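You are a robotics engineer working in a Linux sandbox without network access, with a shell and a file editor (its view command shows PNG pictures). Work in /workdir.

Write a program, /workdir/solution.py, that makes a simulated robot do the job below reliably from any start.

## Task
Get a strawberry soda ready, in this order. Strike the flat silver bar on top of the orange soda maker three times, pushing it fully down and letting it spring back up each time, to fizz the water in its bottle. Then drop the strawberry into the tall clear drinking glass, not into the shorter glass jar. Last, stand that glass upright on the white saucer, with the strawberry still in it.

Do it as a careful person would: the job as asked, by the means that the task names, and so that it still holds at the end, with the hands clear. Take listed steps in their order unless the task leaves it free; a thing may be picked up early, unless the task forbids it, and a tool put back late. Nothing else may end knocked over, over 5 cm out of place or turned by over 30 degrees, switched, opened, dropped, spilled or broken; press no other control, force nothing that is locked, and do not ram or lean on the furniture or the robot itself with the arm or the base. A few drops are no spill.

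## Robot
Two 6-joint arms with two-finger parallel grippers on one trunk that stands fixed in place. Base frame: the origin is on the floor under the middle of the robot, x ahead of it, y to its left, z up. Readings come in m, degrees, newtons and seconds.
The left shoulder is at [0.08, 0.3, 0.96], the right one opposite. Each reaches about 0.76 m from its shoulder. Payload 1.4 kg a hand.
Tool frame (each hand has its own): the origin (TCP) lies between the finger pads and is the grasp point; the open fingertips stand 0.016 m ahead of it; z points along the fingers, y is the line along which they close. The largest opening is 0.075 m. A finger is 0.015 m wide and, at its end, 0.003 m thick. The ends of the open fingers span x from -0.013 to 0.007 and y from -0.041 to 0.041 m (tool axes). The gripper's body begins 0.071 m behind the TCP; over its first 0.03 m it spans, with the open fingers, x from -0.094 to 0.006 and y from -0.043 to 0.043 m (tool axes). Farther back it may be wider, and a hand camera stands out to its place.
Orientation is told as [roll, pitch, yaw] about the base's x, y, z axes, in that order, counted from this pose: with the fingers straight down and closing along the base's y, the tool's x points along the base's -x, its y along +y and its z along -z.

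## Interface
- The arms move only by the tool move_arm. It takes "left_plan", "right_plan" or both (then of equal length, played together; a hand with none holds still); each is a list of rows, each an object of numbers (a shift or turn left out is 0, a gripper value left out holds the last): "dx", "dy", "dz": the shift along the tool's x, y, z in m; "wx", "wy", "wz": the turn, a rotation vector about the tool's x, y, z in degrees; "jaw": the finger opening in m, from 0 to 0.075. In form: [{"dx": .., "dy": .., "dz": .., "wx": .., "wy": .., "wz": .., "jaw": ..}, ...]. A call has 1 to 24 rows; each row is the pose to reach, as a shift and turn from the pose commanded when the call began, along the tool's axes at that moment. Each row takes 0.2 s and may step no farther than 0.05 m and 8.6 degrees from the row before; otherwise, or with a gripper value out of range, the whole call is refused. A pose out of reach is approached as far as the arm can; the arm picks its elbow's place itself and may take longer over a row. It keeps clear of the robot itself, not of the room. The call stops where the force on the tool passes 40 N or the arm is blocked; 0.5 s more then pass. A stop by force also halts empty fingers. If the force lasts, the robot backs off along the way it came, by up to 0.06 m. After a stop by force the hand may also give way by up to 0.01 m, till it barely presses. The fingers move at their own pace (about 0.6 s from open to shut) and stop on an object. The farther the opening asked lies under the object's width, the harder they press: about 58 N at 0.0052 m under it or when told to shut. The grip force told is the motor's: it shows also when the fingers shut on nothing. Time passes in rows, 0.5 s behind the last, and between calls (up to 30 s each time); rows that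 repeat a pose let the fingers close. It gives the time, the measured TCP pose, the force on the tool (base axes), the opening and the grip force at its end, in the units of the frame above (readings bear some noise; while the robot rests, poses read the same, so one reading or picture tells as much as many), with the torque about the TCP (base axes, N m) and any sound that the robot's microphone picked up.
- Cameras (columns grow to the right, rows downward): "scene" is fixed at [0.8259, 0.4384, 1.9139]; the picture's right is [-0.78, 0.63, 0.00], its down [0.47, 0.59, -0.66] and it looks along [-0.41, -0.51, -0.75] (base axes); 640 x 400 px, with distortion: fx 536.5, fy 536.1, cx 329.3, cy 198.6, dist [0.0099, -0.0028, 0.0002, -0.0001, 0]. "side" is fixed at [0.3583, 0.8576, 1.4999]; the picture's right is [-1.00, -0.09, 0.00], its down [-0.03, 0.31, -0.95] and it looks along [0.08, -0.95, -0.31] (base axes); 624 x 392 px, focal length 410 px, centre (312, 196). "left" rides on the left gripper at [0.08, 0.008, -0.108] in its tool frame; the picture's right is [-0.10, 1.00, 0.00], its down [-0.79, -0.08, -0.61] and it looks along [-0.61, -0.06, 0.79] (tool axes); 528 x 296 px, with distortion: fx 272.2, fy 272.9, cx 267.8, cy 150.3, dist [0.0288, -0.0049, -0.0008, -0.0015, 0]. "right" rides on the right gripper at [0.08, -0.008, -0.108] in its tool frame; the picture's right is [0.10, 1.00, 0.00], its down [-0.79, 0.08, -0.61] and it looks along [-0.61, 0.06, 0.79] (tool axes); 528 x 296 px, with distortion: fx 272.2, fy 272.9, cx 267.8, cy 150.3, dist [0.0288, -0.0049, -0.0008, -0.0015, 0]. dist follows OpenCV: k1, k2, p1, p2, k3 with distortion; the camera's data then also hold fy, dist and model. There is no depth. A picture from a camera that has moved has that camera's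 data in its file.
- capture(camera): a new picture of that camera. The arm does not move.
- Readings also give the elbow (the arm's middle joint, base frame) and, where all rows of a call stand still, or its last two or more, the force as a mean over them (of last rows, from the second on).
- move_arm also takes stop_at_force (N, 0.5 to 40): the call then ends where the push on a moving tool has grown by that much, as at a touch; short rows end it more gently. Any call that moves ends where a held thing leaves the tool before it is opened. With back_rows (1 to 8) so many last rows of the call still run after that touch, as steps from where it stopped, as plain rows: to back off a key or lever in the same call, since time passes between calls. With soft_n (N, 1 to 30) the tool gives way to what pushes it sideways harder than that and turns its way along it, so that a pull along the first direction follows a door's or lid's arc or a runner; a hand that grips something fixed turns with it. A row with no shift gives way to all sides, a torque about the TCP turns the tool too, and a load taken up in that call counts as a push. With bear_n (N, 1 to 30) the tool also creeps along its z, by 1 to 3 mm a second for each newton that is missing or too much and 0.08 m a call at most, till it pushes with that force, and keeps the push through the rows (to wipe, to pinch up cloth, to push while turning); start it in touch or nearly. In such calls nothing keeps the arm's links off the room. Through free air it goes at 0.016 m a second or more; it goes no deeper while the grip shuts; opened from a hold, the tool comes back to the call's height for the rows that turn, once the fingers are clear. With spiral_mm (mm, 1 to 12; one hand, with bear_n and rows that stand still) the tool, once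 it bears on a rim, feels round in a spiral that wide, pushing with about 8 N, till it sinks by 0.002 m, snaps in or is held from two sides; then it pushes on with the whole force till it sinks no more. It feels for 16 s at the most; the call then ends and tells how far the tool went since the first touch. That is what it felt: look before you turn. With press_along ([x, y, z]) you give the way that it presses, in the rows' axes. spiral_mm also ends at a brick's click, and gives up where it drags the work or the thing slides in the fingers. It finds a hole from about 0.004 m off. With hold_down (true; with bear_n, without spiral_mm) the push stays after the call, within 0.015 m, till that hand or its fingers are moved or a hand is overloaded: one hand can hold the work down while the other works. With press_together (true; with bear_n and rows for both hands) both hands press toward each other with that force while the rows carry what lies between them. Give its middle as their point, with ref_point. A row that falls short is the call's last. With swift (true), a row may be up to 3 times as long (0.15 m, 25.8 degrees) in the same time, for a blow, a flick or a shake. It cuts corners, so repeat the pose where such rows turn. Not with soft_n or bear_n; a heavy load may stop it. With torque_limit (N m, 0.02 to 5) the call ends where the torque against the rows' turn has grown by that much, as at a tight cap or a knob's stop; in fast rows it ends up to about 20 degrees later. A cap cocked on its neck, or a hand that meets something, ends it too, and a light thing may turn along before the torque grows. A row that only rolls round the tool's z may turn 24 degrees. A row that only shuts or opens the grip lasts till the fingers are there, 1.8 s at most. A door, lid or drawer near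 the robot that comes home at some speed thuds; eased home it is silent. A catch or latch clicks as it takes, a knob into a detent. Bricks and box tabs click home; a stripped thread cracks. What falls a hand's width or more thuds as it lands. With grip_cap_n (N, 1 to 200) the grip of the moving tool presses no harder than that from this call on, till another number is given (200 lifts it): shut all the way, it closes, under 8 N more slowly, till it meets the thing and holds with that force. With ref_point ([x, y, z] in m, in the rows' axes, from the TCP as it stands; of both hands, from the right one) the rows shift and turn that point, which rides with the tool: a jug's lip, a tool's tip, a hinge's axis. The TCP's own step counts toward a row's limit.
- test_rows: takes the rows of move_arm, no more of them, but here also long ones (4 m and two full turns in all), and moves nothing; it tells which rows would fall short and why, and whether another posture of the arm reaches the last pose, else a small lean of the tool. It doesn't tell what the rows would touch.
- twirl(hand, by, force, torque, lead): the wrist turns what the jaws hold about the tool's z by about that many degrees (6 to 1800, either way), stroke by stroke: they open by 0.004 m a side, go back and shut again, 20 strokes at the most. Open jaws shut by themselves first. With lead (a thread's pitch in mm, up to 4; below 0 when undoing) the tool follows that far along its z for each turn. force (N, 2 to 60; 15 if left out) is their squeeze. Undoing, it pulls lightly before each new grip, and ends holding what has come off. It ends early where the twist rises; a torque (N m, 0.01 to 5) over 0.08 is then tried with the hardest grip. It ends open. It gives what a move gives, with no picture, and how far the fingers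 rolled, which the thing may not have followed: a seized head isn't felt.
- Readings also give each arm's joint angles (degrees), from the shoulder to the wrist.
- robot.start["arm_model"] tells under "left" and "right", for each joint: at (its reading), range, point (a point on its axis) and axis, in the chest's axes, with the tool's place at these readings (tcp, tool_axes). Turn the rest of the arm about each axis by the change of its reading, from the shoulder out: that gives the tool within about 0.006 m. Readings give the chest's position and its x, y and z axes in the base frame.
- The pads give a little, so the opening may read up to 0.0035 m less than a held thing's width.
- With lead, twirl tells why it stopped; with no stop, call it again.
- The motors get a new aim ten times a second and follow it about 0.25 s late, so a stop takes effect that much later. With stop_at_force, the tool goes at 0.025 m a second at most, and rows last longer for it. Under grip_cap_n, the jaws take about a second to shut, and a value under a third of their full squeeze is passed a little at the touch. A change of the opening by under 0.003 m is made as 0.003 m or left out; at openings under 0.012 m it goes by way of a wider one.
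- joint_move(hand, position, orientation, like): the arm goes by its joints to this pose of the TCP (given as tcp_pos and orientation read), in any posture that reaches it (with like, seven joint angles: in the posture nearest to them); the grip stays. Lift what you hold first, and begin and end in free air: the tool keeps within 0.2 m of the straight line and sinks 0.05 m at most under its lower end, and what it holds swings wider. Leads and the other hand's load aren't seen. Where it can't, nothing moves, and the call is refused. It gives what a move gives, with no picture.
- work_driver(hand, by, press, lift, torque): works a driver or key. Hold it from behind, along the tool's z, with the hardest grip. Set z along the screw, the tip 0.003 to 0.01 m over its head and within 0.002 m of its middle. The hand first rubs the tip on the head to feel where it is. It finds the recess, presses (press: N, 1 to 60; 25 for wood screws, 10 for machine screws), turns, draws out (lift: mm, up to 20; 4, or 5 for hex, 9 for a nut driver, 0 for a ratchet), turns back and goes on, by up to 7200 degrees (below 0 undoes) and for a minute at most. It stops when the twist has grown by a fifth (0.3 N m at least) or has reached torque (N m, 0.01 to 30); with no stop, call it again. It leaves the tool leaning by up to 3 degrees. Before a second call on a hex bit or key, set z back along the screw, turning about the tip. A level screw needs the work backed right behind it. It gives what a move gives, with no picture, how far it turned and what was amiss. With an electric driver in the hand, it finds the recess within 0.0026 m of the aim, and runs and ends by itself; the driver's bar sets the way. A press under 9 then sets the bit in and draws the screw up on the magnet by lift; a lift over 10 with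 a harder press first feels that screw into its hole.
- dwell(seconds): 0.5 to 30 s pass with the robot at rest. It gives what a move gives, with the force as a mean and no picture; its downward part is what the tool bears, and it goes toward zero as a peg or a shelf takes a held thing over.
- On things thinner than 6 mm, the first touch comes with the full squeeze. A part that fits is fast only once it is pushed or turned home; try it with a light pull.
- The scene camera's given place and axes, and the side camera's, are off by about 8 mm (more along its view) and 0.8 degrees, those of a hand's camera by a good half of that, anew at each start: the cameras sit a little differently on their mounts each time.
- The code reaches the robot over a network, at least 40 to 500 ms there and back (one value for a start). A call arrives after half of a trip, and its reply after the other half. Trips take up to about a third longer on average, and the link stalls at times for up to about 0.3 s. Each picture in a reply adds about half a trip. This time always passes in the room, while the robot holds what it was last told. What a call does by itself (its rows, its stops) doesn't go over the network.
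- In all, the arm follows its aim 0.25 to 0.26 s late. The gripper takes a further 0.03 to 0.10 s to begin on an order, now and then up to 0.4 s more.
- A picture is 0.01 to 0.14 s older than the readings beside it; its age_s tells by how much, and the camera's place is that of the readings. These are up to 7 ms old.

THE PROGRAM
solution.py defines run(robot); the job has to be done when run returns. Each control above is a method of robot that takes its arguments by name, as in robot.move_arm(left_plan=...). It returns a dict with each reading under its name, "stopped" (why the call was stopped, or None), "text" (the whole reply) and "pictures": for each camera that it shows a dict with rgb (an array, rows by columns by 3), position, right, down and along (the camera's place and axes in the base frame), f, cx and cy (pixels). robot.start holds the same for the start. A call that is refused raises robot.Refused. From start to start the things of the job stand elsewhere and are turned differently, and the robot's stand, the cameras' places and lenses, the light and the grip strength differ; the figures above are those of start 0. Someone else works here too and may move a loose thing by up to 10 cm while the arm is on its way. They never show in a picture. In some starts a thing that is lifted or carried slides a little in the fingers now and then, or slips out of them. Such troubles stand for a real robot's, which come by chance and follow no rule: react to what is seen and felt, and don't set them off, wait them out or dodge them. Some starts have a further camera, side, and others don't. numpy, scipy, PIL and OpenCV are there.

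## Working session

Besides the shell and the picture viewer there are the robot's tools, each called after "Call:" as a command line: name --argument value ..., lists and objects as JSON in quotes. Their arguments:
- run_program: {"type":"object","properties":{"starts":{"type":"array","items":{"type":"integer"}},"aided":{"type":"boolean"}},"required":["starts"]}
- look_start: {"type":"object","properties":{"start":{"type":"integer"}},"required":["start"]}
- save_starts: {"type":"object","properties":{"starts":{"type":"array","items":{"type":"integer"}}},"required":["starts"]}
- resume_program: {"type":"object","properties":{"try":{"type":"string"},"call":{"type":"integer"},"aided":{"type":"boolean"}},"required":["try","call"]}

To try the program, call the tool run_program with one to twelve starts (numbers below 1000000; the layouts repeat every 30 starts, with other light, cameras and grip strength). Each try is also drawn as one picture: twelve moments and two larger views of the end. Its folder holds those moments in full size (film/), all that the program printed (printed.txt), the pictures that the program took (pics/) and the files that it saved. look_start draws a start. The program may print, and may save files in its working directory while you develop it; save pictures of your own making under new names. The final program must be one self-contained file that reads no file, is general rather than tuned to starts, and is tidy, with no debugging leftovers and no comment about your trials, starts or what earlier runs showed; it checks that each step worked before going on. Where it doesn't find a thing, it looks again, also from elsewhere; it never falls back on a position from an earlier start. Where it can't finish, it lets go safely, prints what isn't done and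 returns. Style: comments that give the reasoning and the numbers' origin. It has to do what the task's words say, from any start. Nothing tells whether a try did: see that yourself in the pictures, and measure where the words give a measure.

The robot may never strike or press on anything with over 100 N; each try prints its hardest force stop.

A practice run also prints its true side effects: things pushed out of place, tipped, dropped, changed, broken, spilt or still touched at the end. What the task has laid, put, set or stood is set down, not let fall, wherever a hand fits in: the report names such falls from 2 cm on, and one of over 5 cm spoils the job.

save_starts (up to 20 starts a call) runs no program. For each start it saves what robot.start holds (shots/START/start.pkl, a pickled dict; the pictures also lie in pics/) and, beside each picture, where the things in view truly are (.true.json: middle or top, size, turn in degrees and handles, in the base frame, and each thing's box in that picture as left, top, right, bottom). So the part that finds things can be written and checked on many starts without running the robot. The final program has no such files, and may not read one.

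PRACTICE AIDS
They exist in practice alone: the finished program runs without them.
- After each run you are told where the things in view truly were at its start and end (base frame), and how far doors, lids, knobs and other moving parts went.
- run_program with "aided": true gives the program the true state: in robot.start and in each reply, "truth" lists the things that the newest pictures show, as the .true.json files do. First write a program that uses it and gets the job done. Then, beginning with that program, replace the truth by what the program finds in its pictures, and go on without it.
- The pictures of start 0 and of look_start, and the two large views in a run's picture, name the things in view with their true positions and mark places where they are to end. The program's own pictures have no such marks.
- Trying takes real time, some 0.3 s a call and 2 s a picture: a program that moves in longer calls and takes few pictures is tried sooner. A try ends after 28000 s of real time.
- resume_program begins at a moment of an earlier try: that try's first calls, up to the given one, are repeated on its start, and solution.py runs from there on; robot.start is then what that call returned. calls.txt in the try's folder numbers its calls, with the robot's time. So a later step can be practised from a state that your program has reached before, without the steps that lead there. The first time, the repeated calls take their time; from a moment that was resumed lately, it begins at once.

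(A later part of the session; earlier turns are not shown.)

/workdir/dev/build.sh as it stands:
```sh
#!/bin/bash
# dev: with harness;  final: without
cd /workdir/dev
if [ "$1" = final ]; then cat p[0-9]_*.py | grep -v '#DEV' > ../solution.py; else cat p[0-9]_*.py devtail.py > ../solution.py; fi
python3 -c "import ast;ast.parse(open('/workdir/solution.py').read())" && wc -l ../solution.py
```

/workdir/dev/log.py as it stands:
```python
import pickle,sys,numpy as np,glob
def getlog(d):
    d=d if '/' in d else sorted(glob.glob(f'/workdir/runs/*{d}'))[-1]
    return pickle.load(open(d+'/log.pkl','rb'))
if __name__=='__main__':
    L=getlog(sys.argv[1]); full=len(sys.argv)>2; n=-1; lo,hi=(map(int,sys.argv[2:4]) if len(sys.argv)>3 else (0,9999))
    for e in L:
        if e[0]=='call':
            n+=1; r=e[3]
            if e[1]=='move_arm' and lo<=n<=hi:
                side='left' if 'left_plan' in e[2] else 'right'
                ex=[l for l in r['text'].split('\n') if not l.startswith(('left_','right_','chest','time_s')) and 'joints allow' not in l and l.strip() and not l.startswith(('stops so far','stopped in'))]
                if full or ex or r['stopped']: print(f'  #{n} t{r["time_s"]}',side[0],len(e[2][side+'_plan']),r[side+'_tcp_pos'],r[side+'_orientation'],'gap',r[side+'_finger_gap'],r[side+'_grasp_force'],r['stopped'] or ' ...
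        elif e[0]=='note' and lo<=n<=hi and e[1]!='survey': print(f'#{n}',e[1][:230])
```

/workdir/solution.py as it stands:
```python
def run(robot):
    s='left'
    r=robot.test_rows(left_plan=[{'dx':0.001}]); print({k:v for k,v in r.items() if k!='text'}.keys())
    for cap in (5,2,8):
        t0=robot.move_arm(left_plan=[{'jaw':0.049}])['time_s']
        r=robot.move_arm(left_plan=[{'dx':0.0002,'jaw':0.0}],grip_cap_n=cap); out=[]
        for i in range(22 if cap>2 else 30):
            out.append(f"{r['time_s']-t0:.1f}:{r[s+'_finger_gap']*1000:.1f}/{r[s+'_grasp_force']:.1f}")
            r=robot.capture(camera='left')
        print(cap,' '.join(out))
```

```bash
cd /workdir/dev && sed -n 330,643p p4_job.py
```

```text
        # In free air the aim sinks up to 0.007 more than the hand does; beyond that, the tips have touched.
        for _ in range(8):
            if arm.place[2] > goal[2] - 0.004 and arm.aim[0][2] - arm.place[2] > sag - 0.008:
                arm.shift(arm.place - 0.004 * UP)
        # Fingers that shut on the counter jam and then lurch, which crushes the berry. A light touch
        # can't be felt, but a hand that has risen by more than its links flex is free.
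        lowest = arm.place[2]
        note('lowest', arm.place - goal, arm.aim[0][2] - arm.place[2] - sag)  #DEV
        for _ in range(16):
            if arm.place[2] > lowest + 0.0008:
                return
            arm.shift(arm.place + 0.002 * UP)
        raise Setback("the hand is caught")

    def pick_berry(self):
        plan = self.plan_berry_grip(self.arms, self.places[BERRY])
        berry = self.inspect(BERRY, plan and plan[0])[0].place
        if apart(berry, self.places[GLASS]) < GLASS_RADIUS:
            raise Setback("the strawberry seems to be in the glass after all")
        plan = self.plan_berry_grip([self.working], berry) or self.plan_berry_grip(self.arms, berry)
        # Once dropped or pushed it lies on its side, and rolls away unless taken from above.
        if plan is None or self.handled and apart(berry, self.places[GLASS]) < 0.11:
            self.put_glass_aside()
            raise Setback("the glass was in the way")
        arm, grip, before = plan
        note('berry plan', arm.side, heading_and_tilt(grip[1]), arm.heading_to(grip[0]))  #DEV
        self.travel(arm, *arm.over(*before), jaw=BERRY_JAW)
        arm.line(before[0] + 0.01 * UP, before[1])
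        sag = arm.aim[0][2] - arm.place[2]
        goal = grip[0] + self.expect(arm.look(), BERRY, berry, 0.03).place - berry
        arm.settle(goal - 0.025 * grip[1][:, 2], within=0.004)
        goal = grip[0] + self.expect(arm.look(), BERRY, berry + goal - grip[0], 0.02).place - berry
        self.handled = True
        self.misses.append(heading_and_tilt(grip[1])[0])
        self.straddle(arm, goal, sag)
        note('straddle', arm.place - goal)  #DEV
        # 5 N stays under the 7 N that would dent it; a slacker grip is apt to tighten with a jerk. Across,
        # it is 0.027 at most; held by its ends it tends to squirt out, so other headings are tried first.
        arm.grip(BERRY, 5, 0.018, 0.028 if len(self.misses) < 3 else 0.036)
        # Fingers that stay told to shut tighten by 0.003 at a time, which crushes it. So they are told
        # to stop 0.001 from here: twice their own error, lest they open instead.
        # It goes straight up at first, for the counter's edge may be close behind it.
        arm.shift(arm.place + 0.03 * UP, pace=0.015, jaw=arm.gap - 0.001)
        self.misses = []

    def lay_berry(self, arm, spots):
        """Lay the berry on the first of these spots that the hand gets at."""
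        for spot in spots:
            plan = self.plan_berry_grip([arm], spot)
            if plan:
                _, grip, before = plan
                self.travel(arm, *arm.over(*before))
                arm.line(*before)
                arm.settle(grip[0] + 0.006 * UP, within=0.004)
                arm.release(BERRY_JAW)
                self.places[BERRY] = spot
                return
        raise Unfinished("there is no room to lay the strawberry down")

    def release_berry(self, arm):
        """Bring the berry just over the rim and let go, if the glass is still seen under it."""
        glass, _ = self.inspect(GLASS, arm)
        heading = arm.heading_to(glass.place) + self.swerve
        # At 25 degrees or more, the gripper's body hardly juts out beyond the glass.
        pose = arm.steepest(flat(glass.point(GLASS_HEIGHT * UP)) + (TRAVEL_HEIGHT + 0.01) * UP, heading, 25)
        if pose is None or heading_and_tilt(pose[1])[1] > 75:
            self.lay_berry(arm, self.free_spots(GLASS, SAUCER))
            raise Setback("the glass is out of this arm's reach")
        arm.glide(*pose)
        arm.settle(glass.point((GLASS_HEIGHT + 0.035) * UP) - arm.axes @ BERRY_PAD, within=0.003)
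        glass = self.expect(arm.look(), GLASS, glass.place, 0.025)
        arm.settle(glass.point((GLASS_HEIGHT + 0.035) * UP) - arm.axes @ BERRY_PAD, within=0.005)
        arm.release(arm.gap + 0.015)

    def see_berry_in(self, glass, view):
        self.berry_in = False
        for berry in find_berries(view, glass.place, 0.1):
            # Where the line of sight meets the level at which a berry lies in the glass. Inside,
            # that is within 0.014 of the axis; outside, 0.036 or more from it.
            ray, up = berry.place + BERRY_RADIUS * UP - view.eye, glass.axes[:, 2]
            middle = glass.point((GLASS_FLOOR + BERRY_RADIUS) * UP)
            off = np.linalg.norm(view.eye + ray * ((middle - view.eye) @ up) / (ray @ up) - middle)
            note('in glass?', off, berry.score)  #DEV
            if off < 0.026 and berry.score > 0.3:
                self.berry_in, self.places[BERRY] = True, glass.place
        return self.berry_in

    def drop_berry(self):
        arm = next((arm for arm in self.arms if arm.load), None)
        if arm is None:
            if self.see_berry_in(*self.inspect(GLASS)):
                return True
            self.pick_berry()
            arm = self.working
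        try:
            self.release_berry(arm)
        finally:
            self.places[BERRY] = flat(arm.place) + COUNTER * UP  # whether it was let go or slipped out
        return False

    # The glass

    def glass_poses(self, arm, foot):
        """The best (gripping pose, pose before it) for a glass that stands or is to stand here, or None."""
        best, least = None, np.inf
        for swerve, tilt in itertools.product(range(-60, 61, 10), (50, 55, 60)):
            heading = arm.heading_to(foot) + swerve
            grip = foot + GLASS_WAIST * UP, attitude(heading, tilt)
            before = grip[0] - 0.065 * toward(heading), grip[1]
            cost = abs(swerve - self.swerve) / 40 + abs(tilt - 55) / 10
            # Sagging under the glass, the hand is aimed up to 0.025 higher than it carries.
            if cost > least or not (arm.reaches(grip[0] + (CARRY_LIFT + 0.025) * UP, grip[1])
                                    and arm.reaches(*before) and arm.over(*before)):
                continue
            room = self.clearance(arm, [grip, before], WIDE_OPEN, foot, SAUCER)
            cost += 100 * max(0.02 - room, 0)
            if room > 0.002 and cost < least:
                best, least = (grip, before), cost
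        return best

    def carrier(self, goal):
        """The arm that takes the glass there with the least stretch, and its heading there; or None."""
        glass = self.places[GLASS]
        for arm in sorted(self.arms, key=lambda arm: max(apart(arm.base, glass), apart(arm.base, goal))):
            poses = self.glass_poses(arm, glass) and self.glass_poses(arm, goal)
            if poses:
                return arm, heading_and_tilt(poses[0][1])[0]
        return None

    def sight_saucer(self, arm, heading):
        """See the saucer from about the pose that will stand the glass on it, where the arm errs alike."""
        planned = self.places[SAUCER]
        saucer, _ = self.inspect(SAUCER, arm)
        if apart(saucer.place, planned) > 0.04:
            raise Setback("the saucer isn't where it was")
        for back, swerve in itertools.product((0.075, 0.115), (0, -15, 15, -30, 30)):
            # Any closer or higher, and the saucer leaves the picture.
            low = (saucer.place - back * toward(heading + swerve) + (GLASS_WAIST + 0.015) * UP,
                   attitude(heading + swerve, 55))
            if (arm.reaches(*low) and arm.over(*low)
                    and self.clearance(arm, [low], WIDE_OPEN, saucer.place, GLASS) > 0.02):
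                self.travel(arm, *arm.over(*low))
                arm.line(*low)
                return self.expect(arm.look(), SAUCER, saucer.place, 0.03)
        return saucer

    def grip_glass(self, arm):
        """Slide the open fingers round the glass, with 0.004 to spare a side, and shut them."""
        planned = self.inspect(GLASS, arm)[0].place
        poses = self.glass_poses(arm, planned)
        if poses is None:
            raise Setback("the glass is out of this arm's reach")
        grip, before = poses
        self.travel(arm, *arm.over(*before))
        arm.line(before[0] + 0.005 * UP, before[1])
        self.at_glass = True
        for back in (0.055, 0.04, 0.0):
            glass = self.expect(arm.look(), GLASS, planned, 0.035)
            arm.settle(glass.point(GLASS_WAIST * UP) - back * unit(grip[0] - before[0]), within=0.0015 if back else 0.004)
        arm.grip(GLASS, 25, 0.06, 0.074)
        # The fingers have centred it between them.
        self.hold = Hold((glass.place - arm.place) @ arm.axes * [1, 0, 1], heading_and_tilt(arm.axes)[1])

    def carry_glass(self, arm, goal, heading):
        """Lift the glass and take it over the goal, in short hops with a look before each."""
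        start = flat(arm.place + arm.axes @ self.hold.foot) + self.places[GLASS][2] * UP
        # The appliances stand at the back, so it goes sideways at the nearer of the two distances.
        near, far = sorted((start, goal), key=lambda place: place[0])
        corners = np.array([start, [near[0], far[1], far[2]], goal])
        count = 2 + int(np.abs(goal - start).sum() / 0.06)
        for place, turn in zip(along(corners, count), np.linspace(heading_and_tilt(arm.axes)[0], heading, count)):
            if self.berry_in:
                self.hold.watch(arm)
            arm.settle(*self.hold.pose(place + CARRY_LIFT * UP, turn), within=0.008)
            if self.berry_in and apart(place, self.places[SAUCER]) > SAUCER_RADIUS + GLASS_RADIUS + 0.02:
                self.places[GLASS] = place  # the latest spot where it can be put down

    def lower_glass(self, arm, place, heading):
        """Bring the glass from its carrying height down onto this place."""
        if self.berry_in:
            self.hold.watch(arm)
        arm.settle(*self.hold.pose(place + 0.03 * UP, heading), within=0.003)
        over = self.hold.pose(place + 0.015 * UP, heading)
        arm.shift(*over)
        self.touch_down(arm, *over)

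    @staticmethod
    def touch_down(arm, over, axes):
        """Sink straight down from this pose till what is under the glass has taken its weight."""
        # The glass weighs the hand down by up to 0.02, so the aim goes on that far after the touch.
        sag = arm.aim[0][2] - arm.place[2]
        for _ in range(14):
            arm.shift(flat(over) + (arm.place[2] - 0.007) * UP, axes)
            note('lower', arm.place[2] - over[2] + 0.015, arm.aim[0] - arm.place, heading_and_tilt(arm.axes), arm.gap)  #DEV
            if arm.aim[0][2] - arm.place[2] < sag - 0.022:
                break

    def leave_glass(self, arm):
        arm.release(WIDE_OPEN)
        self.at_glass = False
        arm.shift(arm.place - 0.07 * toward(heading_and_tilt(arm.axes)[0]), pace=0.012)

    def stand_glass(self, arm, spot, heading):
        """Stand the held glass on a bare spot of the counter."""
        self.carry_glass(arm, spot, heading)
        self.lower_glass(arm, spot, heading)
        self.places[GLASS] = spot
        self.leave_glass(arm)

    def put_glass_aside(self):
        """Stand the glass near the middle, where it is in nothing's way and both arms reach it."""
        for spot in self.free_spots(BERRY, SAUCER):
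            carrier = self.carrier(spot)
            if carrier:
                self.grip_glass(carrier[0])
                return self.stand_glass(carrier[0], spot, carrier[1])
        raise Unfinished("no hand can get at the glass")

    def place_glass(self):
        glass, view = self.inspect(GLASS)
        if not self.see_berry_in(glass, view):
            self.persist(self.drop_berry)
            return False
        if apart(glass.place, self.places[SAUCER]) < 0.05:
            # The glass stands flat within 0.014 of the saucer's middle; beyond, it leans on the slope.
            saucer = self.spot(view, SAUCER, glass.place)
            note('on saucer?', saucer and apart(saucer.place, glass.place))  #DEV
            if saucer and apart(saucer.place, glass.place) < 0.014:
                return True
        if not any(self.glass_poses(arm, self.places[SAUCER]) for arm in self.arms):
            self.inspect(SAUCER)
            raise Setback("no hand can get at the saucer")
        carrier = self.carrier(self.places[SAUCER])
        if carrier is None:
            self.put_glass_aside()
            return False
        arm, heading = carrier
        saucer = self.sight_saucer(arm, heading)
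        self.grip_glass(arm)
        self.carry_glass(arm, saucer.place, heading)
        self.lower_glass(arm, saucer.point(SAUCER_FLOOR * UP), heading)
        # Only this low does the camera see the saucer again, half of it and through the glass.
        self.expect(arm.look().trust(saucer), SAUCER, saucer.place, 0.018)
        self.places[GLASS] = self.places[BERRY] = saucer.place
        self.leave_glass(arm)
        return False

    # The whole

    def put_glass_back(self):
        """A glass that a setback has left in the hand goes down where that is safe, or else where it is."""
        arm = self.working
        if arm is None or arm.load != GLASS:
            return
        self.hold.setbacks += 1
        # With no berry in it to watch, a slide shows only when the glass meets the counter and stops the arm.
        if self.berry_in and self.hold.setbacks < 5:
            return self.stand_glass(arm, self.places[GLASS], heading_and_tilt(arm.axes)[0])
        self.places[GLASS] = flat(arm.place + arm.axes @ self.hold.foot) + COUNTER * UP
        with contextlib.suppress(Setback):  # a stop on the way down means that it stands, too
            self.touch_down(arm, arm.place, arm.axes)
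        self.leave_glass(arm)

    def draw_back(self):
        """A low, empty hand opens and draws back the way it came."""
        arm = self.working
        if arm is None or arm.load:
            return
        if self.at_glass:
            self.leave_glass(arm)
        elif arm.place[2] < COUNTER + GLASS_HEIGHT:
            arm.release(np.clip(arm.gap, BERRY_JAW, WIDE_OPEN))
            arm.shift(arm.place - 0.03 * arm.axes[:, 2])

    def persist(self, step):
        """Repeat a step till it sees that it is done."""
        trouble, self.swerve = "it doesn't look done", 0
        for _ in range(12):
            try:
                self.put_glass_back()
                if step():
                    return
            except Setback as setback:
                trouble = setback
                note('SETBACK', setback)  #DEV
                with contextlib.suppress(Setback):
                    self.draw_back()
        raise Unfinished(trouble)

    def finish(self):
        """Put down the berry if it is still held, and take the hands away."""
        for arm in self.arms:
            if arm.load == BERRY:
                self.lay_berry(arm, [self.places[BERRY], *self.free_spots(GLASS, SAUCER)])
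        if self.working:
            self.park()
        return True


def run(robot):
    job = Job(robot)
    steps = [("find the things", job.get_ready), ("strike the bar three times", job.fizz),
             ("drop the strawberry into the glass", job.drop_berry),
             ("stand the glass on the saucer", job.place_glass)]
    try:
        while steps:
            job.persist(steps[0][1])
            steps.pop(0)
    except (Unfinished, robot.Refused) as trouble:
        print(f"Not done: {'; '.join(name for name, _ in steps)} ({trouble}).")
    try:
        job.persist(job.finish)
    except (Unfinished, robot.Refused) as trouble:
        print(f"The hands aren't clear ({trouble}).")
```

```bash
cd /workdir/dev && cat devtail.py; cat t73.py; cat mk2.py; ls /workdir/runs | tail -30
```

```text
# ---- development harness ----
import pickle, traceback, time
_LOG = []; _T = {}
def _fmt(x):
    if isinstance(x, (float, np.floating)): return f'{x:.4f}'
    if isinstance(x, np.ndarray): return str(x.round(4).tolist())
    if isinstance(x, dict): return '{' + ', '.join(f'{k}: {_fmt(v)}' for k, v in x.items()) + '}'
    if isinstance(x, (list, tuple)): return '[' + ', '.join(map(_fmt, x)) + ']'
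    return str(x)
_NAMES = {'glass': 'water glass', 'saucer': 'saucer', 'strawberry': 'strawberry', 'soda maker': 'soda maker lever'}
def note(*a, view=None, found=None):
    extra = ''
    if view is not None:
        _LOG.append(('spot', a[0], dict(eye=view.eye, picture=view.picture, open=np.packbits(view.open), doubt=view.doubt), [vars(f) for f in found], dict(_T)))
        if _NAMES.get(a[0]) in _T: extra = ' true ' + str(_T[_NAMES[a[0]]]['centre'])
    _LOG.append(('note', ' '.join(map(_fmt, a)) + extra))
def lever(): return _T.get('soda maker lever', {}).get('now')
RESCUE = False
def rescue(view, name, near, reach, found):
    if not RESCUE or name not in (GLASS, SAUCER) or _NAMES[name] not in _T: return found
    c = np.array(_T[_NAMES[name]]['centre']) - [0, 0, 0.055 if name == GLASS else 0.012]
    good = bool(found) and found[0].score >= ENOUGH[name] * max(found[0].share, 0.5)
    if good and apart(found[0].place, c) < 0.04: return found
    if apart(c, near) > 0.04:
        if good: note('RESCUE false', name)
        return []
    note('RESCUE', name); found = FINDERS[name](view, c, 0.02)
    for f in found: f.score = 1
    return found
class _Robot:
    def __init__(s, r): s.r = r; s.start = r.start; s.Refused = r.Refused; s.n = 0; _LOG.append(('call', 'start', {}, r.start)); s.truth(r.start)
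    def truth(s, reply): _T.update({t['name']: t for t in reply.get('truth', [])})
    def __getattr__(s, name):
        def call(**kw):
            reply = getattr(s.r, name)(**kw); s.n += 1; s.truth(reply); _LOG.append(('call', name, kw, reply))
            return reply
        return call
_run = run
def run(robot):
    t0 = time.process_time()
    try: _run(_Robot(robot))
    except Exception: print(traceback.format_exc())
    finally:
        print('cpu', round(time.process_time() - t0)); pickle.dump(_LOG, open('log.pkl', 'wb'))
import sys,glob,os,numpy as np
from log import getlog
from scipy.spatial.transform import Rotation as Ro
for d in sorted(sum([glob.glob(f'/workdir/runs/{p}_*') for p in sys.argv[1:]],[])):
    if not os.path.exists(d+'/log.pkl'): continue
    L=getlog(d); calls=[e for e in L if e[0]=='call']; n=-1
    for e in L:
        if e[0]=='call': n+=1
        elif e[0]=='note' and e[1].startswith('strawberry gap'):
            c=calls[n]; s='left' if 'left_plan' in c[2] else 'right'; r=c[3]; p=calls[n-1][3]; pp=calls[n-2][3]
            def rel(r):
                b=[t for t in r.get('truth',[]) if t['name']=='strawberry']
                return (np.array(b[0]['centre'])*1000,b[0]['tilt'],b[0]['yaw']) if b else (np.full(3,np.nan),0,0)
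            A=Ro.from_euler('xyz',p[s+'_orientation'],degrees=True).as_matrix()@np.diag([-1.,1,-1])
            mv=(rel(r)[0]-rel(p)[0])@A; at=(rel(p)[0]-1000*np.array(p[s+'_tcp_pos']))@A
            one=p['time_s']-pp['time_s']
            nx=[x[3] for x in calls[n+1:n+3] if x[1]=='move_arm']
            print(d.split('/')[-1],n,s[0],f"row {one:.1f} shut {r['time_s']-p['time_s']-one+0.2:.1f} from {p[s+'_finger_gap']*1000:.1f}",f"{r[s+'_finger_gap']*1000:.1f}/{r[s+'_grasp_force']:.1f}",' '.join(f"{x[s+'_finger_gap']*1000:.1f}/{x[s+'_grasp_force']:.1f}" for x in nx),'moved',mv.round().astype(int),'at',at.round().astype(int),'tilt',-p[s+'_orientation'][1],'yaw',round((rel(p)[2]-p[s+'_orientation'][2])%90),'dyaw',rel(r)[2]-rel(p)[2])
import sys
from log import getlog
L=getlog(sys.argv[1]); n=int(sys.argv[2]); c=[e for e in L if e[0]=='call']
kw=c[n][2]; side='left' if 'left_plan' in kw else 'right'
open('/workdir/solution.py','w').write(f'''import numpy as np
ROWS={kw[side+"_plan"]!r}
s={side!r}
def run(robot):
    def mv(rows,**kw):
        r=robot.move_arm(**{{s+'_plan':rows}},**kw)
        b=[t for t in r.get('truth',[]) if t['name']=='strawberry']
        print(r['time_s'],r[s+'_finger_gap'],r[s+'_grasp_force'],r[s+'_tcp_pos'],b and b[0]['centre'],r['stopped'] or '')
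    g=robot.start[s+'_finger_gap']
    bare=[{{k:v for k,v in row.items() if k!='jaw'}} for row in ROWS]
    third=[{{k:v/6 for k,v in bare[-1].items()}}]
'''+''.join('    '+l+'\n' for l in sys.argv[3].split('\n')))
051_start59
051_start60
051_start61
051_start62
051_start66
051_start72
052_start72
053_start72
054_start72
055_start33
055_start36
055_start38
055_start40
055_start41
055_start43
055_start66
055_start72
056_start38
057_start38
058_start38
059_start72
060_start38
060_start63
060_start64
060_start65
060_start67
060_start68
060_start69
060_start70
061_start72
```

```bash
cd /workdir/dev && ./build.sh final && grep -n "note(\|rescue\|lever()\|DEV\|open(" ../solution.py; python3 -m pyflakes ../solution.py 2>&1 | head; awk 'length>125' ../solution.py | wc -l; cp ../solution.py old/final_c11a.py
```

```text
1309 ../solution.py
python3.13: No module named pyflakes
0
```

Call:
run_program --starts '[101,102,103,104,105,106,107,108,109,110]'

```text
start 101: the program ran to its end; ended at 228 s after 170 calls; force stops 0; side effects: none; picture: runs/062_start101/film.png
truly, at the start (base frame, m): soda maker lever middle [0.716, 0.02, 1.245], turned to -0.0 degrees (shut 0.0, open 8.0); strawberry middle [0.471, 0.039, 0.905], turned 8.0 degrees; water glass middle [0.495, -0.141, 0.945], turned 120.0 degrees; saucer middle [0.424, 0.22, 0.902], turned 73.0 degrees; scrub brush middle [0.46, 0.44, 0.925], turned 90.0 degrees; spoon drawer middle [0.551, -0.335, 0.748], slid to 0.0 (shut 0.0, open 0.359); utensil drawer middle [0.55, 0.25, 0.748], slid to 0.0 (shut 0.0, open 0.359); yogurt jar middle [0.53, 0.58, 0.933], turned -90.0 degrees; ice bin middle [0.66, -0.344, 0.965], turned -90.0 degrees; ice maker water jug middle [0.659, -0.456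, 0.995], turned -90.0 degrees; yogurt maker button middle [0.638, 0.53, 0.934], slid to -0.0 (shut 0.0, open 0.004); filtered water jug middle [0.715, 0.3, 0.964], turned -90.0 degrees; gravity water filter middle [0.73, 0.3, 0.989], turned -90.0 degrees; berry bowl middle [0.48, -0.7, 0.916], turned 90.0 degrees; wrap drawer middle [0.545, 0.25, 0.518], slid to 0.0 (shut 0.0, open 0.359)
truly, at the end (base frame, m): soda maker lever middle [0.716, 0.019, 1.245], turned to -0.0 degrees (shut 0.0, open 8.0); strawberry middle [0.437, 0.214, 0.92], turned 64.0 degrees; water glass middle [0.425, 0.217, 0.95], turned 152.0 degrees; saucer middle [0.424, 0.22, 0.902], turned 73.0 degrees; scrub brush middle [0.46, 0.44, 0.925], turned 90.0 degrees; yogurt jar middle [0.53, 0.58, 0.933], turned -90.0 degrees; berry bowl middle [0.48, -0.7, 0.916], turned 90.0 degrees; yogurt maker button middle [0.638, 0.53, 0.934], slid to -0.0 (shut 0.0, open 0.004); ice maker water jug middle [0.659, -0.456, 0.995], turned -90.0 degrees; yogurt starter cup middle [0.5, 0.74, 0.92], turned 90.0 degrees
truly, parts that move: soda maker lever turns from 0 (shut) to 8 (open) degrees: -0 at the start, -0 to 7.3 on the way, -0 at the end; spoon drawer slides from 0 (shut) to 359 (open) mm: 0 at the start, 0 to 0 on the way, 0 at the end; utensil drawer slides from 0 (shut) to 359 (open) mm: 0 at the start, 0 to 0 on the way, 0 at the end; yogurt maker button slides from 0 (shut) to 4 (open) mm: -0 at the start, -0 to -0 on the way, -0 at the end; wrap drawer slides from 0 (shut) to 359 (open) mm: 0 at the start, 0 to 0 on the way, 0 at the end; water filter tap turns from 0 (shut) to 90 (open) degrees: -0 at the start, -0 to -0 on the way, -0 at the end; soda maker seal slides from 0 (shut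) to 8 (open) mm: -0 at the start, -0 to 6.8 on the way, -0 at the end; ice maker button slides from 0 (shut) to 4 (open) mm: -0 at the start, -0 to -0 on the way, -0 at the end

start 102: the program ran to its end; ended at 203 s after 160 calls; force stops 0; side effects: none; picture: runs/062_start102/film.png
truly, at the start (base frame, m): soda maker lever middle [0.766, 0.17, 1.245], turned to -0.0 degrees (shut 0.0, open 8.0); strawberry middle [0.568, 0.193, 0.905], turned -172.0 degrees; water glass middle [0.502, 0.014, 0.945], turned -88.0 degrees; saucer middle [0.479, 0.376, 0.902], turned 109.0 degrees; berry bowl middle [0.53, -0.55, 0.916], turned 90.0 degrees; utensil drawer middle [0.6, 0.4, 0.748], slid to 0.0 (shut 0.0, open 0.359); spoon drawer middle [0.601, -0.185, 0.748], slid to 0.0 (shut 0.0, open 0.359); scrub brush middle [0.51, 0.59, 0.925], turned 90.0 degrees; ice maker water jug middle [0.709, -0.306, 0.995], turned -90.0 degrees; ice bin middle [0.71, -0.194, 0.965], turned -90.0 degrees
truly, at the end (base frame, m): soda maker lever middle [0.766, 0.17, 1.245], turned to -0.0 degrees (shut 0.0, open 8.0); strawberry middle [0.492, 0.381, 0.919], turned -148.0 degrees; water glass middle [0.486, 0.377, 0.95], turned -45.0 degrees; saucer middle [0.479, 0.376, 0.902], turned 109.0 degrees; scrub brush middle [0.51, 0.59, 0.925], turned 90.0 degrees; berry bowl middle [0.53, -0.55, 0.916], turned 90.0 degrees; ice maker button middle [0.676, -0.31, 1.15], slid to -0.0 (shut 0.0, open 0.004)
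truly, parts that move: soda maker lever turns from 0 (shut) to 8 (open) degrees: -0 at the start, -0 to 7.3 on the way, -0 at the end; utensil drawer slides from 0 (shut) to 359 (open) mm: 0 at the start, 0 to 0 on the way, 0 at the end; spoon drawer slides from 0 (shut) to 359 (open) mm: 0 at the start, 0 to 0 on the way, 0 at the end; soda maker seal slides from 0 (shut) to 8 (open) mm: -0 at the start, -0 to 6.8 on the way, -0 at the end; water filter tap turns from 0 (shut) to 90 (open) degrees: -0 at the start, -0 to -0 on the way, -0 at the end; ice maker button slides from 0 (shut) to 4 (open) mm: -0 at the start, -0 to -0 on the way, -0 at the end; yogurt maker button slides from 0 (shut) to 4 (open) mm: -0 at the start, -0 to -0 on the way, -0 at the end

start 103: the program ran to its end; ended at 244 s after 158 calls; force stops 0; side effects: none; picture: runs/062_start103/film.png
truly, at the start (base frame, m): soda maker lever middle [0.666, -0.03, 1.245], turned to -0.0 degrees (shut 0.0, open 8.0); strawberry middle [0.322, 0.092, 0.905], turned 113.0 degrees; water glass middle [0.441, -0.123, 0.945], turned -104.0 degrees; saucer middle [0.398, 0.234, 0.902], turned 93.0 degrees; scrub brush middle [0.41, 0.39, 0.925], turned 90.0 degrees; yogurt jar middle [0.48, 0.53, 0.933], turned -90.0 degrees; yogurt maker button middle [0.588, 0.48, 0.934], slid to -0.0 (shut 0.0, open 0.004); utensil drawer middle [0.5, 0.2, 0.748], slid to 0.0 (shut 0.0, open 0.359); ice maker button middle [0.576, -0.51, 1.15], slid to -0.0 (shut 0.0, open 0.004); berry bowl middle [0.43, -0.75, 0.916], turned 90.0 degrees; filtered water jug middle [0.665, 0.25, 0.964], turned -90.0 degrees; gravity water filter middle [0.68, 0.25, 0.989], turned -90.0 degrees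; ice maker water jug middle [0.609, -0.506, 0.995], turned -90.0 degrees; water filter crock middle [0.68, 0.25, 1.143], turned -90.0 degrees; spoon drawer middle [0.501, -0.385, 0.748], slid to 0.0 (shut 0.0, open 0.359); ice bin middle [0.61, -0.394, 0.965], turned -90.0 degrees
truly, at the end (base frame, m): soda maker lever middle [0.666, -0.03, 1.245], turned to -0.0 degrees (shut 0.0, open 8.0); strawberry middle [0.402, 0.246, 0.92], turned 133.0 degrees; water glass middle [0.398, 0.233, 0.95], turned -66.0 degrees; saucer middle [0.398, 0.234, 0.902], turned 93.0 degrees; scrub brush middle [0.41, 0.39, 0.925], turned 90.0 degrees; yogurt jar middle [0.48, 0.53, 0.933], turned -90.0 degrees; ice maker button middle [0.576, -0.51, 1.15], slid to -0.0 (shut 0.0, open 0.004); yogurt starter cup middle [0.45, 0.69, 0.92], turned 90.0 degrees; yogurt maker button middle [0.588, 0.48, 0.934], slid to -0.0 (shut 0.0, open 0.004); ice maker water jug middle [0.609, -0.506, 0.995], turned -90.0 degrees; ice bin middle [0.61, -0.394, 0.965], turned -90.0 degrees; berry bowl middle [0.43, -0.75, 0.916], turned 90.0 degrees; yogurt maker lid middle [0.677, 0.53, 1.025], turned to -0.0 degrees (shut 0.0, open 100.0); spoon drawer middle [0.501, -0.385, 0.748], slid to 0.0 (shut 0.0, open 0.359)
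truly, parts that move: soda maker lever turns from 0 (shut) to 8 (open) degrees: -0 at the start, -0 to 7.3 on the way, -0 at the end; yogurt maker button slides from 0 (shut) to 4 (open) mm: -0 at the start, -0 to -0 on the way, -0 at the end; utensil drawer slides from 0 (shut) to 359 (open) mm: 0 at the start, 0 to 0 on the way, 0 at the end; ice maker button slides from 0 (shut) to 4 (open) mm: -0 at the start, -0 to -0 on the way, -0 at the end; spoon drawer slides from 0 (shut) to 359 (open) mm: 0 at the start, 0 to 0 on the way, 0 at the end; yogurt maker lid turns from 0 (shut) to 100 (open) degrees: -0 at the start, -0 to -0 on the way, -0 at the end; water filter tap turns from 0 (shut) to 90 (open) degrees: -0 at the start, -0 to -0 on the way, -0 at the end; soda maker seal slides from 0 (shut) to 8 (open) mm: -0 at the start, -0 to 6.8 on the way, -0 at the end

start 104: the program ran to its end; ended at 421 s after 300 calls; force stops 0; side effects: none; picture: runs/062_start104/film.png
truly, at the start (base frame, m): soda maker lever middle [0.666, -0.03, 1.245], turned to -0.0 degrees (shut 0.0, open 8.0); strawberry middle [0.466, -0.025, 0.905], turned -170.0 degrees; water glass middle [0.379, -0.165, 0.945], turned 150.0 degrees; saucer middle [0.374, 0.179, 0.902], turned 120.0 degrees; scrub brush middle [0.41, 0.39, 0.925], turned 90.0 degrees; yogurt jar middle [0.48, 0.53, 0.933], turned -90.0 degrees; utensil drawer middle [0.5, 0.2, 0.748], slid to 0.0 (shut 0.0, open 0.359); ice maker button middle [0.576, -0.51, 1.15], slid to -0.0 (shut 0.0, open 0.004); berry bowl middle [0.43, -0.75, 0.916], turned 90.0 degrees; filtered water jug middle [0.665, 0.25, 0.964], turned -90.0 degrees; gravity water filter middle [0.68, 0.25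, 0.989], turned -90.0 degrees; ice maker water jug middle [0.609, -0.506, 0.995], turned -90.0 degrees; water filter crock middle [0.68, 0.25, 1.143], turned -90.0 degrees; spoon drawer middle [0.501, -0.385, 0.748], slid to 0.0 (shut 0.0, open 0.359); ice bin middle [0.61, -0.394, 0.965], turned -90.0 degrees; yogurt starter cup middle [0.45, 0.69, 0.92], turned 90.0 degrees
truly, at the end (base frame, m): soda maker lever middle [0.666, -0.03, 1.245], turned to -0.0 degrees (shut 0.0, open 8.0); strawberry middle [0.392, 0.172, 0.92], turned -100.0 degrees; water glass middle [0.378, 0.174, 0.95], turned -178.0 degrees; saucer middle [0.374, 0.179, 0.902], turned 120.0 degrees; scrub brush middle [0.41, 0.39, 0.925], turned 90.0 degrees; yogurt jar middle [0.48, 0.53, 0.933], turned -90.0 degrees; ice maker button middle [0.576, -0.51, 1.15], slid to -0.0 (shut 0.0, open 0.004); yogurt starter cup middle [0.45, 0.69, 0.92], turned 90.0 degrees; ice maker water jug middle [0.609, -0.506, 0.995], turned -90.0 degrees; berry bowl middle [0.43, -0.75, 0.916], turned 90.0 degrees; ice bin middle [0.61, -0.394, 0.965], turned -90.0 degrees; yogurt maker lid middle [0.677, 0.53, 1.025], turned to -0.0 degrees (shut 0.0, open 100.0); spoon drawer middle [0.501, -0.385, 0.748], slid to 0.0 (shut 0.0, open 0.359)
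truly, parts that move: soda maker lever turns from 0 (shut) to 8 (open) degrees: -0 at the start, -0 to 2.1 on the way, -0 at the end; utensil drawer slides from 0 (shut) to 359 (open) mm: 0 at the start, 0 to 0 on the way, 0 at the end; ice maker button slides from 0 (shut) to 4 (open) mm: -0 at the start, -0 to -0 on the way, -0 at the end; spoon drawer slides from 0 (shut) to 359 (open) mm: 0 at the start, 0 to 0 on the way, 0 at the end; yogurt maker lid turns from 0 (shut) to 100 (open) degrees: -0 at the start, -0 to -0 on the way, -0 at the end; yogurt maker button slides from 0 (shut) to 4 (open) mm: -0 at the start, -0 to -0 on the way, -0 at the end; soda maker seal slides from 0 (shut) to 8 (open) mm: -0 at the start, -0 to 1.9 on the way, -0 at the end; water filter tap turns from 0 (shut) to 90 (open) degrees: -0 at the start, -0 to -0 on the way, -0 at the end

start 105: the program ran to its end; ended at 231 s after 168 calls; force stops 0; side effects: none; picture: runs/062_start105/film.png
truly, at the start (base frame, m): soda maker lever middle [0.716, 0.02, 1.245], turned to -0.0 degrees (shut 0.0, open 8.0); strawberry middle [0.367, 0.075, 0.905], turned -79.0 degrees; water glass middle [0.509, -0.048, 0.945], turned 10.0 degrees; saucer middle [0.431, 0.209, 0.902], turned 35.0 degrees; scrub brush middle [0.46, 0.44, 0.925], turned 90.0 degrees; spoon drawer middle [0.551, -0.335, 0.748], slid to 0.0 (shut 0.0, open 0.359); utensil drawer middle [0.55, 0.25, 0.748], slid to 0.0 (shut 0.0, open 0.359); yogurt jar middle [0.53, 0.58, 0.933], turned -90.0 degrees; ice bin middle [0.66, -0.344, 0.965], turned -90.0 degrees; ice maker water jug middle [0.659, -0.456, 0.995], turned -90.0 degrees; yogurt maker button middle [0.638, 0.53, 0.934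], slid to -0.0 (shut 0.0, open 0.004); water filter tap middle [0.68, 0.267, 1.068], turned to -0.0 degrees (shut 0.0, open 90.0); filtered water jug middle [0.715, 0.3, 0.964], turned -90.0 degrees; gravity water filter middle [0.73, 0.3, 0.989], turned -90.0 degrees; berry bowl middle [0.48, -0.7, 0.916], turned 90.0 degrees; wrap drawer middle [0.545, 0.25, 0.518], slid to 0.0 (shut 0.0, open 0.359)
truly, at the end (base frame, m): soda maker lever middle [0.716, 0.019, 1.245], turned to -0.0 degrees (shut 0.0, open 8.0); strawberry middle [0.446, 0.213, 0.921], turned -76.0 degrees; water glass middle [0.437, 0.203, 0.95], turned 27.0 degrees; saucer middle [0.431, 0.209, 0.902], turned 35.0 degrees; scrub brush middle [0.46, 0.44, 0.925], turned 90.0 degrees; yogurt jar middle [0.53, 0.58, 0.933], turned -90.0 degrees; berry bowl middle [0.48, -0.7, 0.916], turned 90.0 degrees; ice maker water jug middle [0.659, -0.456, 0.995], turned -90.0 degrees; yogurt maker button middle [0.638, 0.53, 0.934], slid to -0.0 (shut 0.0, open 0.004); yogurt starter cup middle [0.5, 0.74, 0.92], turned 90.0 degrees
truly, parts that move: soda maker lever turns from 0 (shut) to 8 (open) degrees: -0 at the start, -0 to 7.3 on the way, -0 at the end; spoon drawer slides from 0 (shut) to 359 (open) mm: 0 at the start, 0 to 0 on the way, 0 at the end; utensil drawer slides from 0 (shut) to 359 (open) mm: 0 at the start, 0 to 0 on the way, 0 at the end; yogurt maker button slides from 0 (shut) to 4 (open) mm: -0 at the start, -0 to -0 on the way, -0 at the end; water filter tap turns from 0 (shut) to 90 (open) degrees: -0 at the start, -0 to -0 on the way, -0 at the end; wrap drawer slides from 0 (shut) to 359 (open) mm: 0 at the start, 0 to 0 on the way, 0 at the end; soda maker seal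 slides from 0 (shut) to 8 (open) mm: -0 at the start, -0 to 6.8 on the way, -0 at the end; ice maker button slides from 0 (shut) to 4 (open) mm: -0 at the start, -0 to -0 on the way, -0 at the end

start 106: the program ran to its end; ended at 215 s after 165 calls; force stops 0; side effects: none; picture: runs/062_start106/film.png
truly, at the start (base frame, m): soda maker lever middle [0.716, -0.08, 1.245], turned to -0.0 degrees (shut 0.0, open 8.0); strawberry middle [0.506, -0.059, 0.905], turned 144.0 degrees; water glass middle [0.44, -0.204, 0.945], turned 105.0 degrees; saucer middle [0.434, 0.082, 0.902], turned 167.0 degrees; scrub brush middle [0.46, 0.34, 0.925], turned 90.0 degrees; yogurt jar middle [0.53, 0.48, 0.933], turned -90.0 degrees; spoon drawer middle [0.551, -0.435, 0.748], slid to 0.0 (shut 0.0, open 0.359); utensil drawer middle [0.55, 0.15, 0.748], slid to 0.0 (shut 0.0, open 0.359); yogurt maker button middle [0.638, 0.43, 0.934], slid to -0.0 (shut 0.0, open 0.004); yogurt starter cup middle [0.5, 0.64, 0.92], turned 90.0 degrees; ice bin middle [0.66, -0.444, 0.965], turned -90.0 degrees; filtered water jug middle [0.715, 0.2, 0.964], turned -90.0 degrees; water filter tap middle [0.68, 0.167, 1.068], turned to -0.0 degrees (shut 0.0, open 90.0); gravity water filter middle [0.73, 0.2, 0.989], turned -90.0 degrees; soda maker bottle middle [0.68, -0.08, 1.012], turned -90.0 degrees; yogurt maker middle [0.715, 0.48, 0.955], turned -90.0 degrees
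truly, at the end (base frame, m): soda maker lever middle [0.716, -0.08, 1.245], turned to -0.0 degrees (shut 0.0, open 8.0); strawberry middle [0.434, 0.096, 0.92], turned 168.0 degrees; water glass middle [0.437, 0.084, 0.95], turned 138.0 degrees; saucer middle [0.434, 0.082, 0.902], turned 166.0 degrees; scrub brush middle [0.46, 0.34, 0.925], turned 90.0 degrees; yogurt jar middle [0.53, 0.48, 0.933], turned -90.0 degrees; yogurt starter cup middle [0.5, 0.64, 0.92], turned 90.0 degrees; ice maker button middle [0.626, -0.56, 1.15], slid to -0.0 (shut 0.0, open 0.004); yogurt maker button middle [0.638, 0.43, 0.934], slid to -0.0 (shut 0.0, open 0.004); ice maker water jug middle [0.659, -0.556, 0.995], turned -90.0 degrees; ice bin middle [0.66, -0.444, 0.965], turned -90.0 degrees
truly, parts that move: soda maker lever turns from 0 (shut) to 8 (open) degrees: -0 at the start, -0 to 2.3 on the way, -0 at the end; spoon drawer slides from 0 (shut) to 359 (open) mm: 0 at the start, 0 to 0 on the way, 0 at the end; utensil drawer slides from 0 (shut) to 359 (open) mm: 0 at the start, 0 to 0 on the way, 0 at the end; yogurt maker button slides from 0 (shut) to 4 (open) mm: -0 at the start, -0 to -0 on the way, -0 at the end; water filter tap turns from 0 (shut) to 90 (open) degrees: -0 at the start, -0 to -0 on the way, -0 at the end; ice maker button slides from 0 (shut) to 4 (open) mm: -0 at the start, -0 to -0 on the way, -0 at the end; soda maker seal slides from 0 (shut) to 8 (open) mm: -0 at the start, -0 to 2.2 on the way, -0 at the end

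start 107: the program ran to its end; ended at 232 s after 174 calls; force stops 0; side effects: none; picture: runs/062_start107/film.png
truly, at the start (base frame, m): soda maker lever middle [0.716, 0.22, 1.245], turned to -0.0 degrees (shut 0.0, open 8.0); strawberry middle [0.405, 0.244, 0.905], turned -151.0 degrees; water glass middle [0.402, 0.169, 0.945], turned 9.0 degrees; saucer middle [0.508, 0.431, 0.902], turned -36.0 degrees; berry bowl middle [0.48, -0.5, 0.916], turned 90.0 degrees; utensil drawer middle [0.55, 0.45, 0.748], slid to 0.0 (shut 0.0, open 0.359); spoon drawer middle [0.551, -0.135, 0.748], slid to 0.0 (shut 0.0, open 0.359); scrub brush middle [0.46, 0.64, 0.925], turned 90.0 degrees; ice maker water jug middle [0.659, -0.256, 0.995], turned -90.0 degrees; soda maker bottle middle [0.68, 0.22, 1.012], turned -90.0 degrees; ice bin middle [0.66, -0.144, 0.965], turned -90.0 degrees; ice maker button middle [0.626, -0.26, 1.15], slid to -0.0 (shut 0.0, open 0.004); water filter tap middle [0.68, 0.467, 1.068], turned to -0.0 degrees (shut 0.0, open 90.0)
truly, at the end (base frame, m): soda maker lever middle [0.716, 0.22, 1.245], turned to -0.0 degrees (shut 0.0, open 8.0); strawberry middle [0.505, 0.434, 0.919], turned -69.0 degrees; water glass middle [0.513, 0.435, 0.95], turned 45.0 degrees; saucer middle [0.508, 0.431, 0.902], turned -36.0 degrees; berry bowl middle [0.48, -0.5, 0.916], turned 90.0 degrees; scrub brush middle [0.46, 0.64, 0.925], turned 90.0 degrees; ice maker button middle [0.626, -0.26, 1.15], slid to -0.0 (shut 0.0, open 0.004); water filter tap middle [0.68, 0.467, 1.068], turned to -0.0 degrees (shut 0.0, open 90.0); brown egg middle [0.505, -0.731, 0.922], turned 90.0 degrees; blender speed dial middle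 [0.657, -0.58, 0.975], turned to 0.0 degrees (shut 0.0, open 120.0)
truly, parts that move: soda maker lever turns from 0 (shut) to 8 (open) degrees: -0 at the start, -0 to 7.3 on the way, -0 at the end; utensil drawer slides from 0 (shut) to 359 (open) mm: 0 at the start, 0 to 0 on the way, 0 at the end; spoon drawer slides from 0 (shut) to 359 (open) mm: 0 at the start, 0 to 0 on the way, 0 at the end; ice maker button slides from 0 (shut) to 4 (open) mm: -0 at the start, -0 to -0 on the way, -0 at the end; water filter tap turns from 0 (shut) to 90 (open) degrees: -0 at the start, -0 to -0 on the way, -0 at the end; soda maker seal slides from 0 (shut) to 8 (open) mm: -0 at the start, -0 to 6.8 on the way, -0 at the end; blender speed dial turns from 0 (shut) to 120 (open) degrees: 0 at the start, 0 to 0 on the way, 0 at the end; yogurt maker button slides from 0 (shut) to 4 (open) mm: -0 at the start, -0 to -0 on the way, -0 at the end

start 108: the program ran to its end; ended at 209 s after 154 calls; force stops 0; side effects: none; picture: runs/062_start108/film.png
truly, at the start (base frame, m): soda maker lever middle [0.766, 0.22, 1.245], turned to -0.0 degrees (shut 0.0, open 8.0); strawberry middle [0.542, 0.177, 0.905], turned -80.0 degrees; water glass middle [0.5, 0.055, 0.945], turned -92.0 degrees; saucer middle [0.521, 0.391, 0.902], turned 129.0 degrees; berry bowl middle [0.53, -0.5, 0.916], turned 90.0 degrees; utensil drawer middle [0.6, 0.45, 0.748], slid to 0.0 (shut 0.0, open 0.359); spoon drawer middle [0.601, -0.135, 0.748], slid to 0.0 (shut 0.0, open 0.359); scrub brush middle [0.51, 0.64, 0.925], turned 90.0 degrees; ice maker water jug middle [0.709, -0.256, 0.995], turned -90.0 degrees; soda maker bottle middle [0.73, 0.22, 1.012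], turned -90.0 degrees; ice bin middle [0.71, -0.144, 0.965], turned -90.0 degrees
truly, at the end (base frame, m): soda maker lever middle [0.766, 0.22, 1.245], turned to -0.0 degrees (shut 0.0, open 8.0); strawberry middle [0.539, 0.384, 0.92], turned -68.0 degrees; water glass middle [0.524, 0.387, 0.95], turned -53.0 degrees; saucer middle [0.521, 0.391, 0.902], turned 129.0 degrees; berry bowl middle [0.53, -0.5, 0.916], turned 90.0 degrees; scrub brush middle [0.51, 0.64, 0.925], turned 90.0 degrees; ice maker button middle [0.676, -0.26, 1.15], slid to -0.0 (shut 0.0, open 0.004)
truly, parts that move: soda maker lever turns from 0 (shut) to 8 (open) degrees: -0 at the start, -0 to 2.1 on the way, -0 at the end; utensil drawer slides from 0 (shut) to 359 (open) mm: 0 at the start, 0 to 0 on the way, 0 at the end; spoon drawer slides from 0 (shut) to 359 (open) mm: 0 at the start, 0 to 0 on the way, 0 at the end; soda maker seal slides from 0 (shut) to 8 (open) mm: -0 at the start, -0 to 1.9 on the way, -0 at the end; ice maker button slides from 0 (shut) to 4 (open) mm: -0 at the start, -0 to -0 on the way, -0 at the end; water filter tap turns from 0 (shut) to 90 (open) degrees: -0 at the start, -0 to -0 on the way, -0 at the end; yogurt maker button slides from 0 (shut) to 4 (open) mm: -0 at the start, -0 to -0 on the way, -0 at the end; wrap drawer slides from 0 (shut) to 359 (open) mm: 0 at the start, 0 to 0 on the way, 0 at the end

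start 109: the program ran to its end; ended at 260 s after 172 calls; force stops 0; side effects: none; picture: runs/062_start109/film.png
truly, at the start (base frame, m): soda maker lever middle [0.716, 0.02, 1.245], turned to -0.0 degrees (shut 0.0, open 8.0); strawberry middle [0.451, -0.078, 0.905], turned -75.0 degrees; water glass middle [0.393, -0.178, 0.945], turned 9.0 degrees; saucer middle [0.434, 0.175, 0.902], turned 28.0 degrees; scrub brush middle [0.46, 0.44, 0.925], turned 90.0 degrees; spoon drawer middle [0.551, -0.335, 0.748], slid to 0.0 (shut 0.0, open 0.359); utensil drawer middle [0.55, 0.25, 0.748], slid to 0.0 (shut 0.0, open 0.359); ice bin middle [0.66, -0.344, 0.965], turned -90.0 degrees; ice maker water jug middle [0.659, -0.456, 0.995], turned -90.0 degrees; filtered water jug middle [0.715, 0.3, 0.964], turned -90.0 degrees; gravity water filter middle [0.73, 0.3, 0.989], turned -90.0 degrees; berry bowl middle [0.48, -0.7, 0.916], turned 90.0 degrees; wrap drawer middle [0.545, 0.25, 0.518], slid to 0.0 (shut 0.0, open 0.359)
truly, at the end (base frame, m): soda maker lever middle [0.716, 0.02, 1.245], turned to -0.0 degrees (shut 0.0, open 8.0); strawberry middle [0.432, 0.185, 0.92], turned 8.0 degrees; water glass middle [0.442, 0.175, 0.95], turned 47.0 degrees; saucer middle [0.434, 0.175, 0.902], turned 28.0 degrees; scrub brush middle [0.46, 0.44, 0.925], turned 90.0 degrees; berry bowl middle [0.48, -0.7, 0.916], turned 90.0 degrees; ice maker water jug middle [0.659, -0.456, 0.995], turned -90.0 degrees; ice bin middle [0.66, -0.344, 0.965], turned -90.0 degrees
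truly, parts that move: soda maker lever turns from 0 (shut) to 8 (open) degrees: -0 at the start, -0 to 7.3 on the way, -0 at the end; spoon drawer slides from 0 (shut) to 359 (open) mm: 0 at the start, 0 to 0 on the way, 0 at the end; utensil drawer slides from 0 (shut) to 359 (open) mm: 0 at the start, 0 to 0 on the way, 0 at the end; wrap drawer slides from 0 (shut) to 359 (open) mm: 0 at the start, 0 to 0 on the way, 0 at the end; water filter tap turns from 0 (shut) to 90 (open) degrees: -0 at the start, -0 to -0 on the way, -0 at the end; yogurt maker button slides from 0 (shut) to 4 (open) mm: -0 at the start, -0 to -0 on the way, -0 at the end; soda maker seal slides from 0 (shut) to 8 (open) mm: -0 at the start, -0 to 6.8 on the way, -0 at the end; ice maker button slides from 0 (shut) to 4 (open) mm: -0 at the start, -0 to -0 on the way, -0 at the end

start 110: the program ran to its end; ended at 239 s after 175 calls; force stops 0; side effects: none; picture: runs/062_start110/film.png
truly, at the start (base frame, m): soda maker lever middle [0.666, -0.03, 1.245], turned to -0.0 degrees (shut 0.0, open 8.0); strawberry middle [0.437, -0.009, 0.905], turned 101.0 degrees; water glass middle [0.431, -0.117, 0.945], turned 21.0 degrees; saucer middle [0.397, 0.204, 0.902], turned 101.0 degrees; scrub brush middle [0.41, 0.39, 0.925], turned 90.0 degrees; yogurt jar middle [0.48, 0.53, 0.933], turned -90.0 degrees; yogurt maker button middle [0.588, 0.48, 0.934], slid to -0.0 (shut 0.0, open 0.004); ice maker button middle [0.576, -0.51, 1.15], slid to -0.0 (shut 0.0, open 0.004); utensil drawer middle [0.5, 0.2, 0.748], slid to 0.0 (shut 0.0, open 0.359); berry bowl middle [0.43, -0.75, 0.916], turned 90.0 degrees; filtered water jug middle [0.665, 0.25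, 0.964], turned -90.0 degrees; ice maker water jug middle [0.609, -0.506, 0.995], turned -90.0 degrees; gravity water filter middle [0.68, 0.25, 0.989], turned -90.0 degrees; water filter crock middle [0.68, 0.25, 1.143], turned -90.0 degrees; spoon drawer middle [0.501, -0.385, 0.748], slid to 0.0 (shut 0.0, open 0.359); ice bin middle [0.61, -0.394, 0.965], turned -90.0 degrees
truly, at the end (base frame, m): soda maker lever middle [0.666, -0.03, 1.245], turned to -0.0 degrees (shut 0.0, open 8.0); strawberry middle [0.421, 0.207, 0.92], turned 168.0 degrees; water glass middle [0.409, 0.201, 0.95], turned 49.0 degrees; saucer middle [0.397, 0.204, 0.902], turned 101.0 degrees; scrub brush middle [0.41, 0.39, 0.925], turned 90.0 degrees; yogurt jar middle [0.48, 0.53, 0.933], turned -90.0 degrees; ice maker button middle [0.576, -0.51, 1.15], slid to -0.0 (shut 0.0, open 0.004); yogurt starter cup middle [0.45, 0.69, 0.92], turned 90.0 degrees; yogurt maker button middle [0.588, 0.48, 0.934], slid to -0.0 (shut 0.0, open 0.004); ice maker water jug middle [0.609, -0.506, 0.995], turned -90.0 degrees; ice bin middle [0.61, -0.394, 0.965], turned -90.0 degrees; berry bowl middle [0.43, -0.75, 0.916], turned 90.0 degrees; spoon drawer middle [0.501, -0.385, 0.748], slid to 0.0 (shut 0.0, open 0.359); yogurt maker lid middle [0.677, 0.53, 1.025], turned to -0.0 degrees (shut 0.0, open 100.0)
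truly, parts that move: soda maker lever turns from 0 (shut) to 8 (open) degrees: -0 at the start, -0 to 7.3 on the way, -0 at the end; yogurt maker button slides from 0 (shut) to 4 (open) mm: -0 at the start, -0 to -0 on the way, -0 at the end; ice maker button slides from 0 (shut) to 4 (open) mm: -0 at the start, -0 to -0 on the way, -0 at the end; utensil drawer slides from 0 (shut) to 359 (open) mm: 0 at the start, 0 to 0 on the way, 0 at the end; spoon drawer slides from 0 (shut) to 359 (open) mm: 0 at the start, 0 to 0 on the way, 0 at the end; yogurt maker lid turns from 0 (shut) to 100 (open) degrees: -0 at the start, -0 to -0 on the way, -0 at the end; soda maker seal slides from 0 (shut) to 8 (open) mm: -0 at the start, -0 to 6.8 on the way, -0 at the end; water filter tap turns from 0 (shut) to 90 (open) degrees: -0 at the start, -0 to -0 on the way, -0 at the end
```

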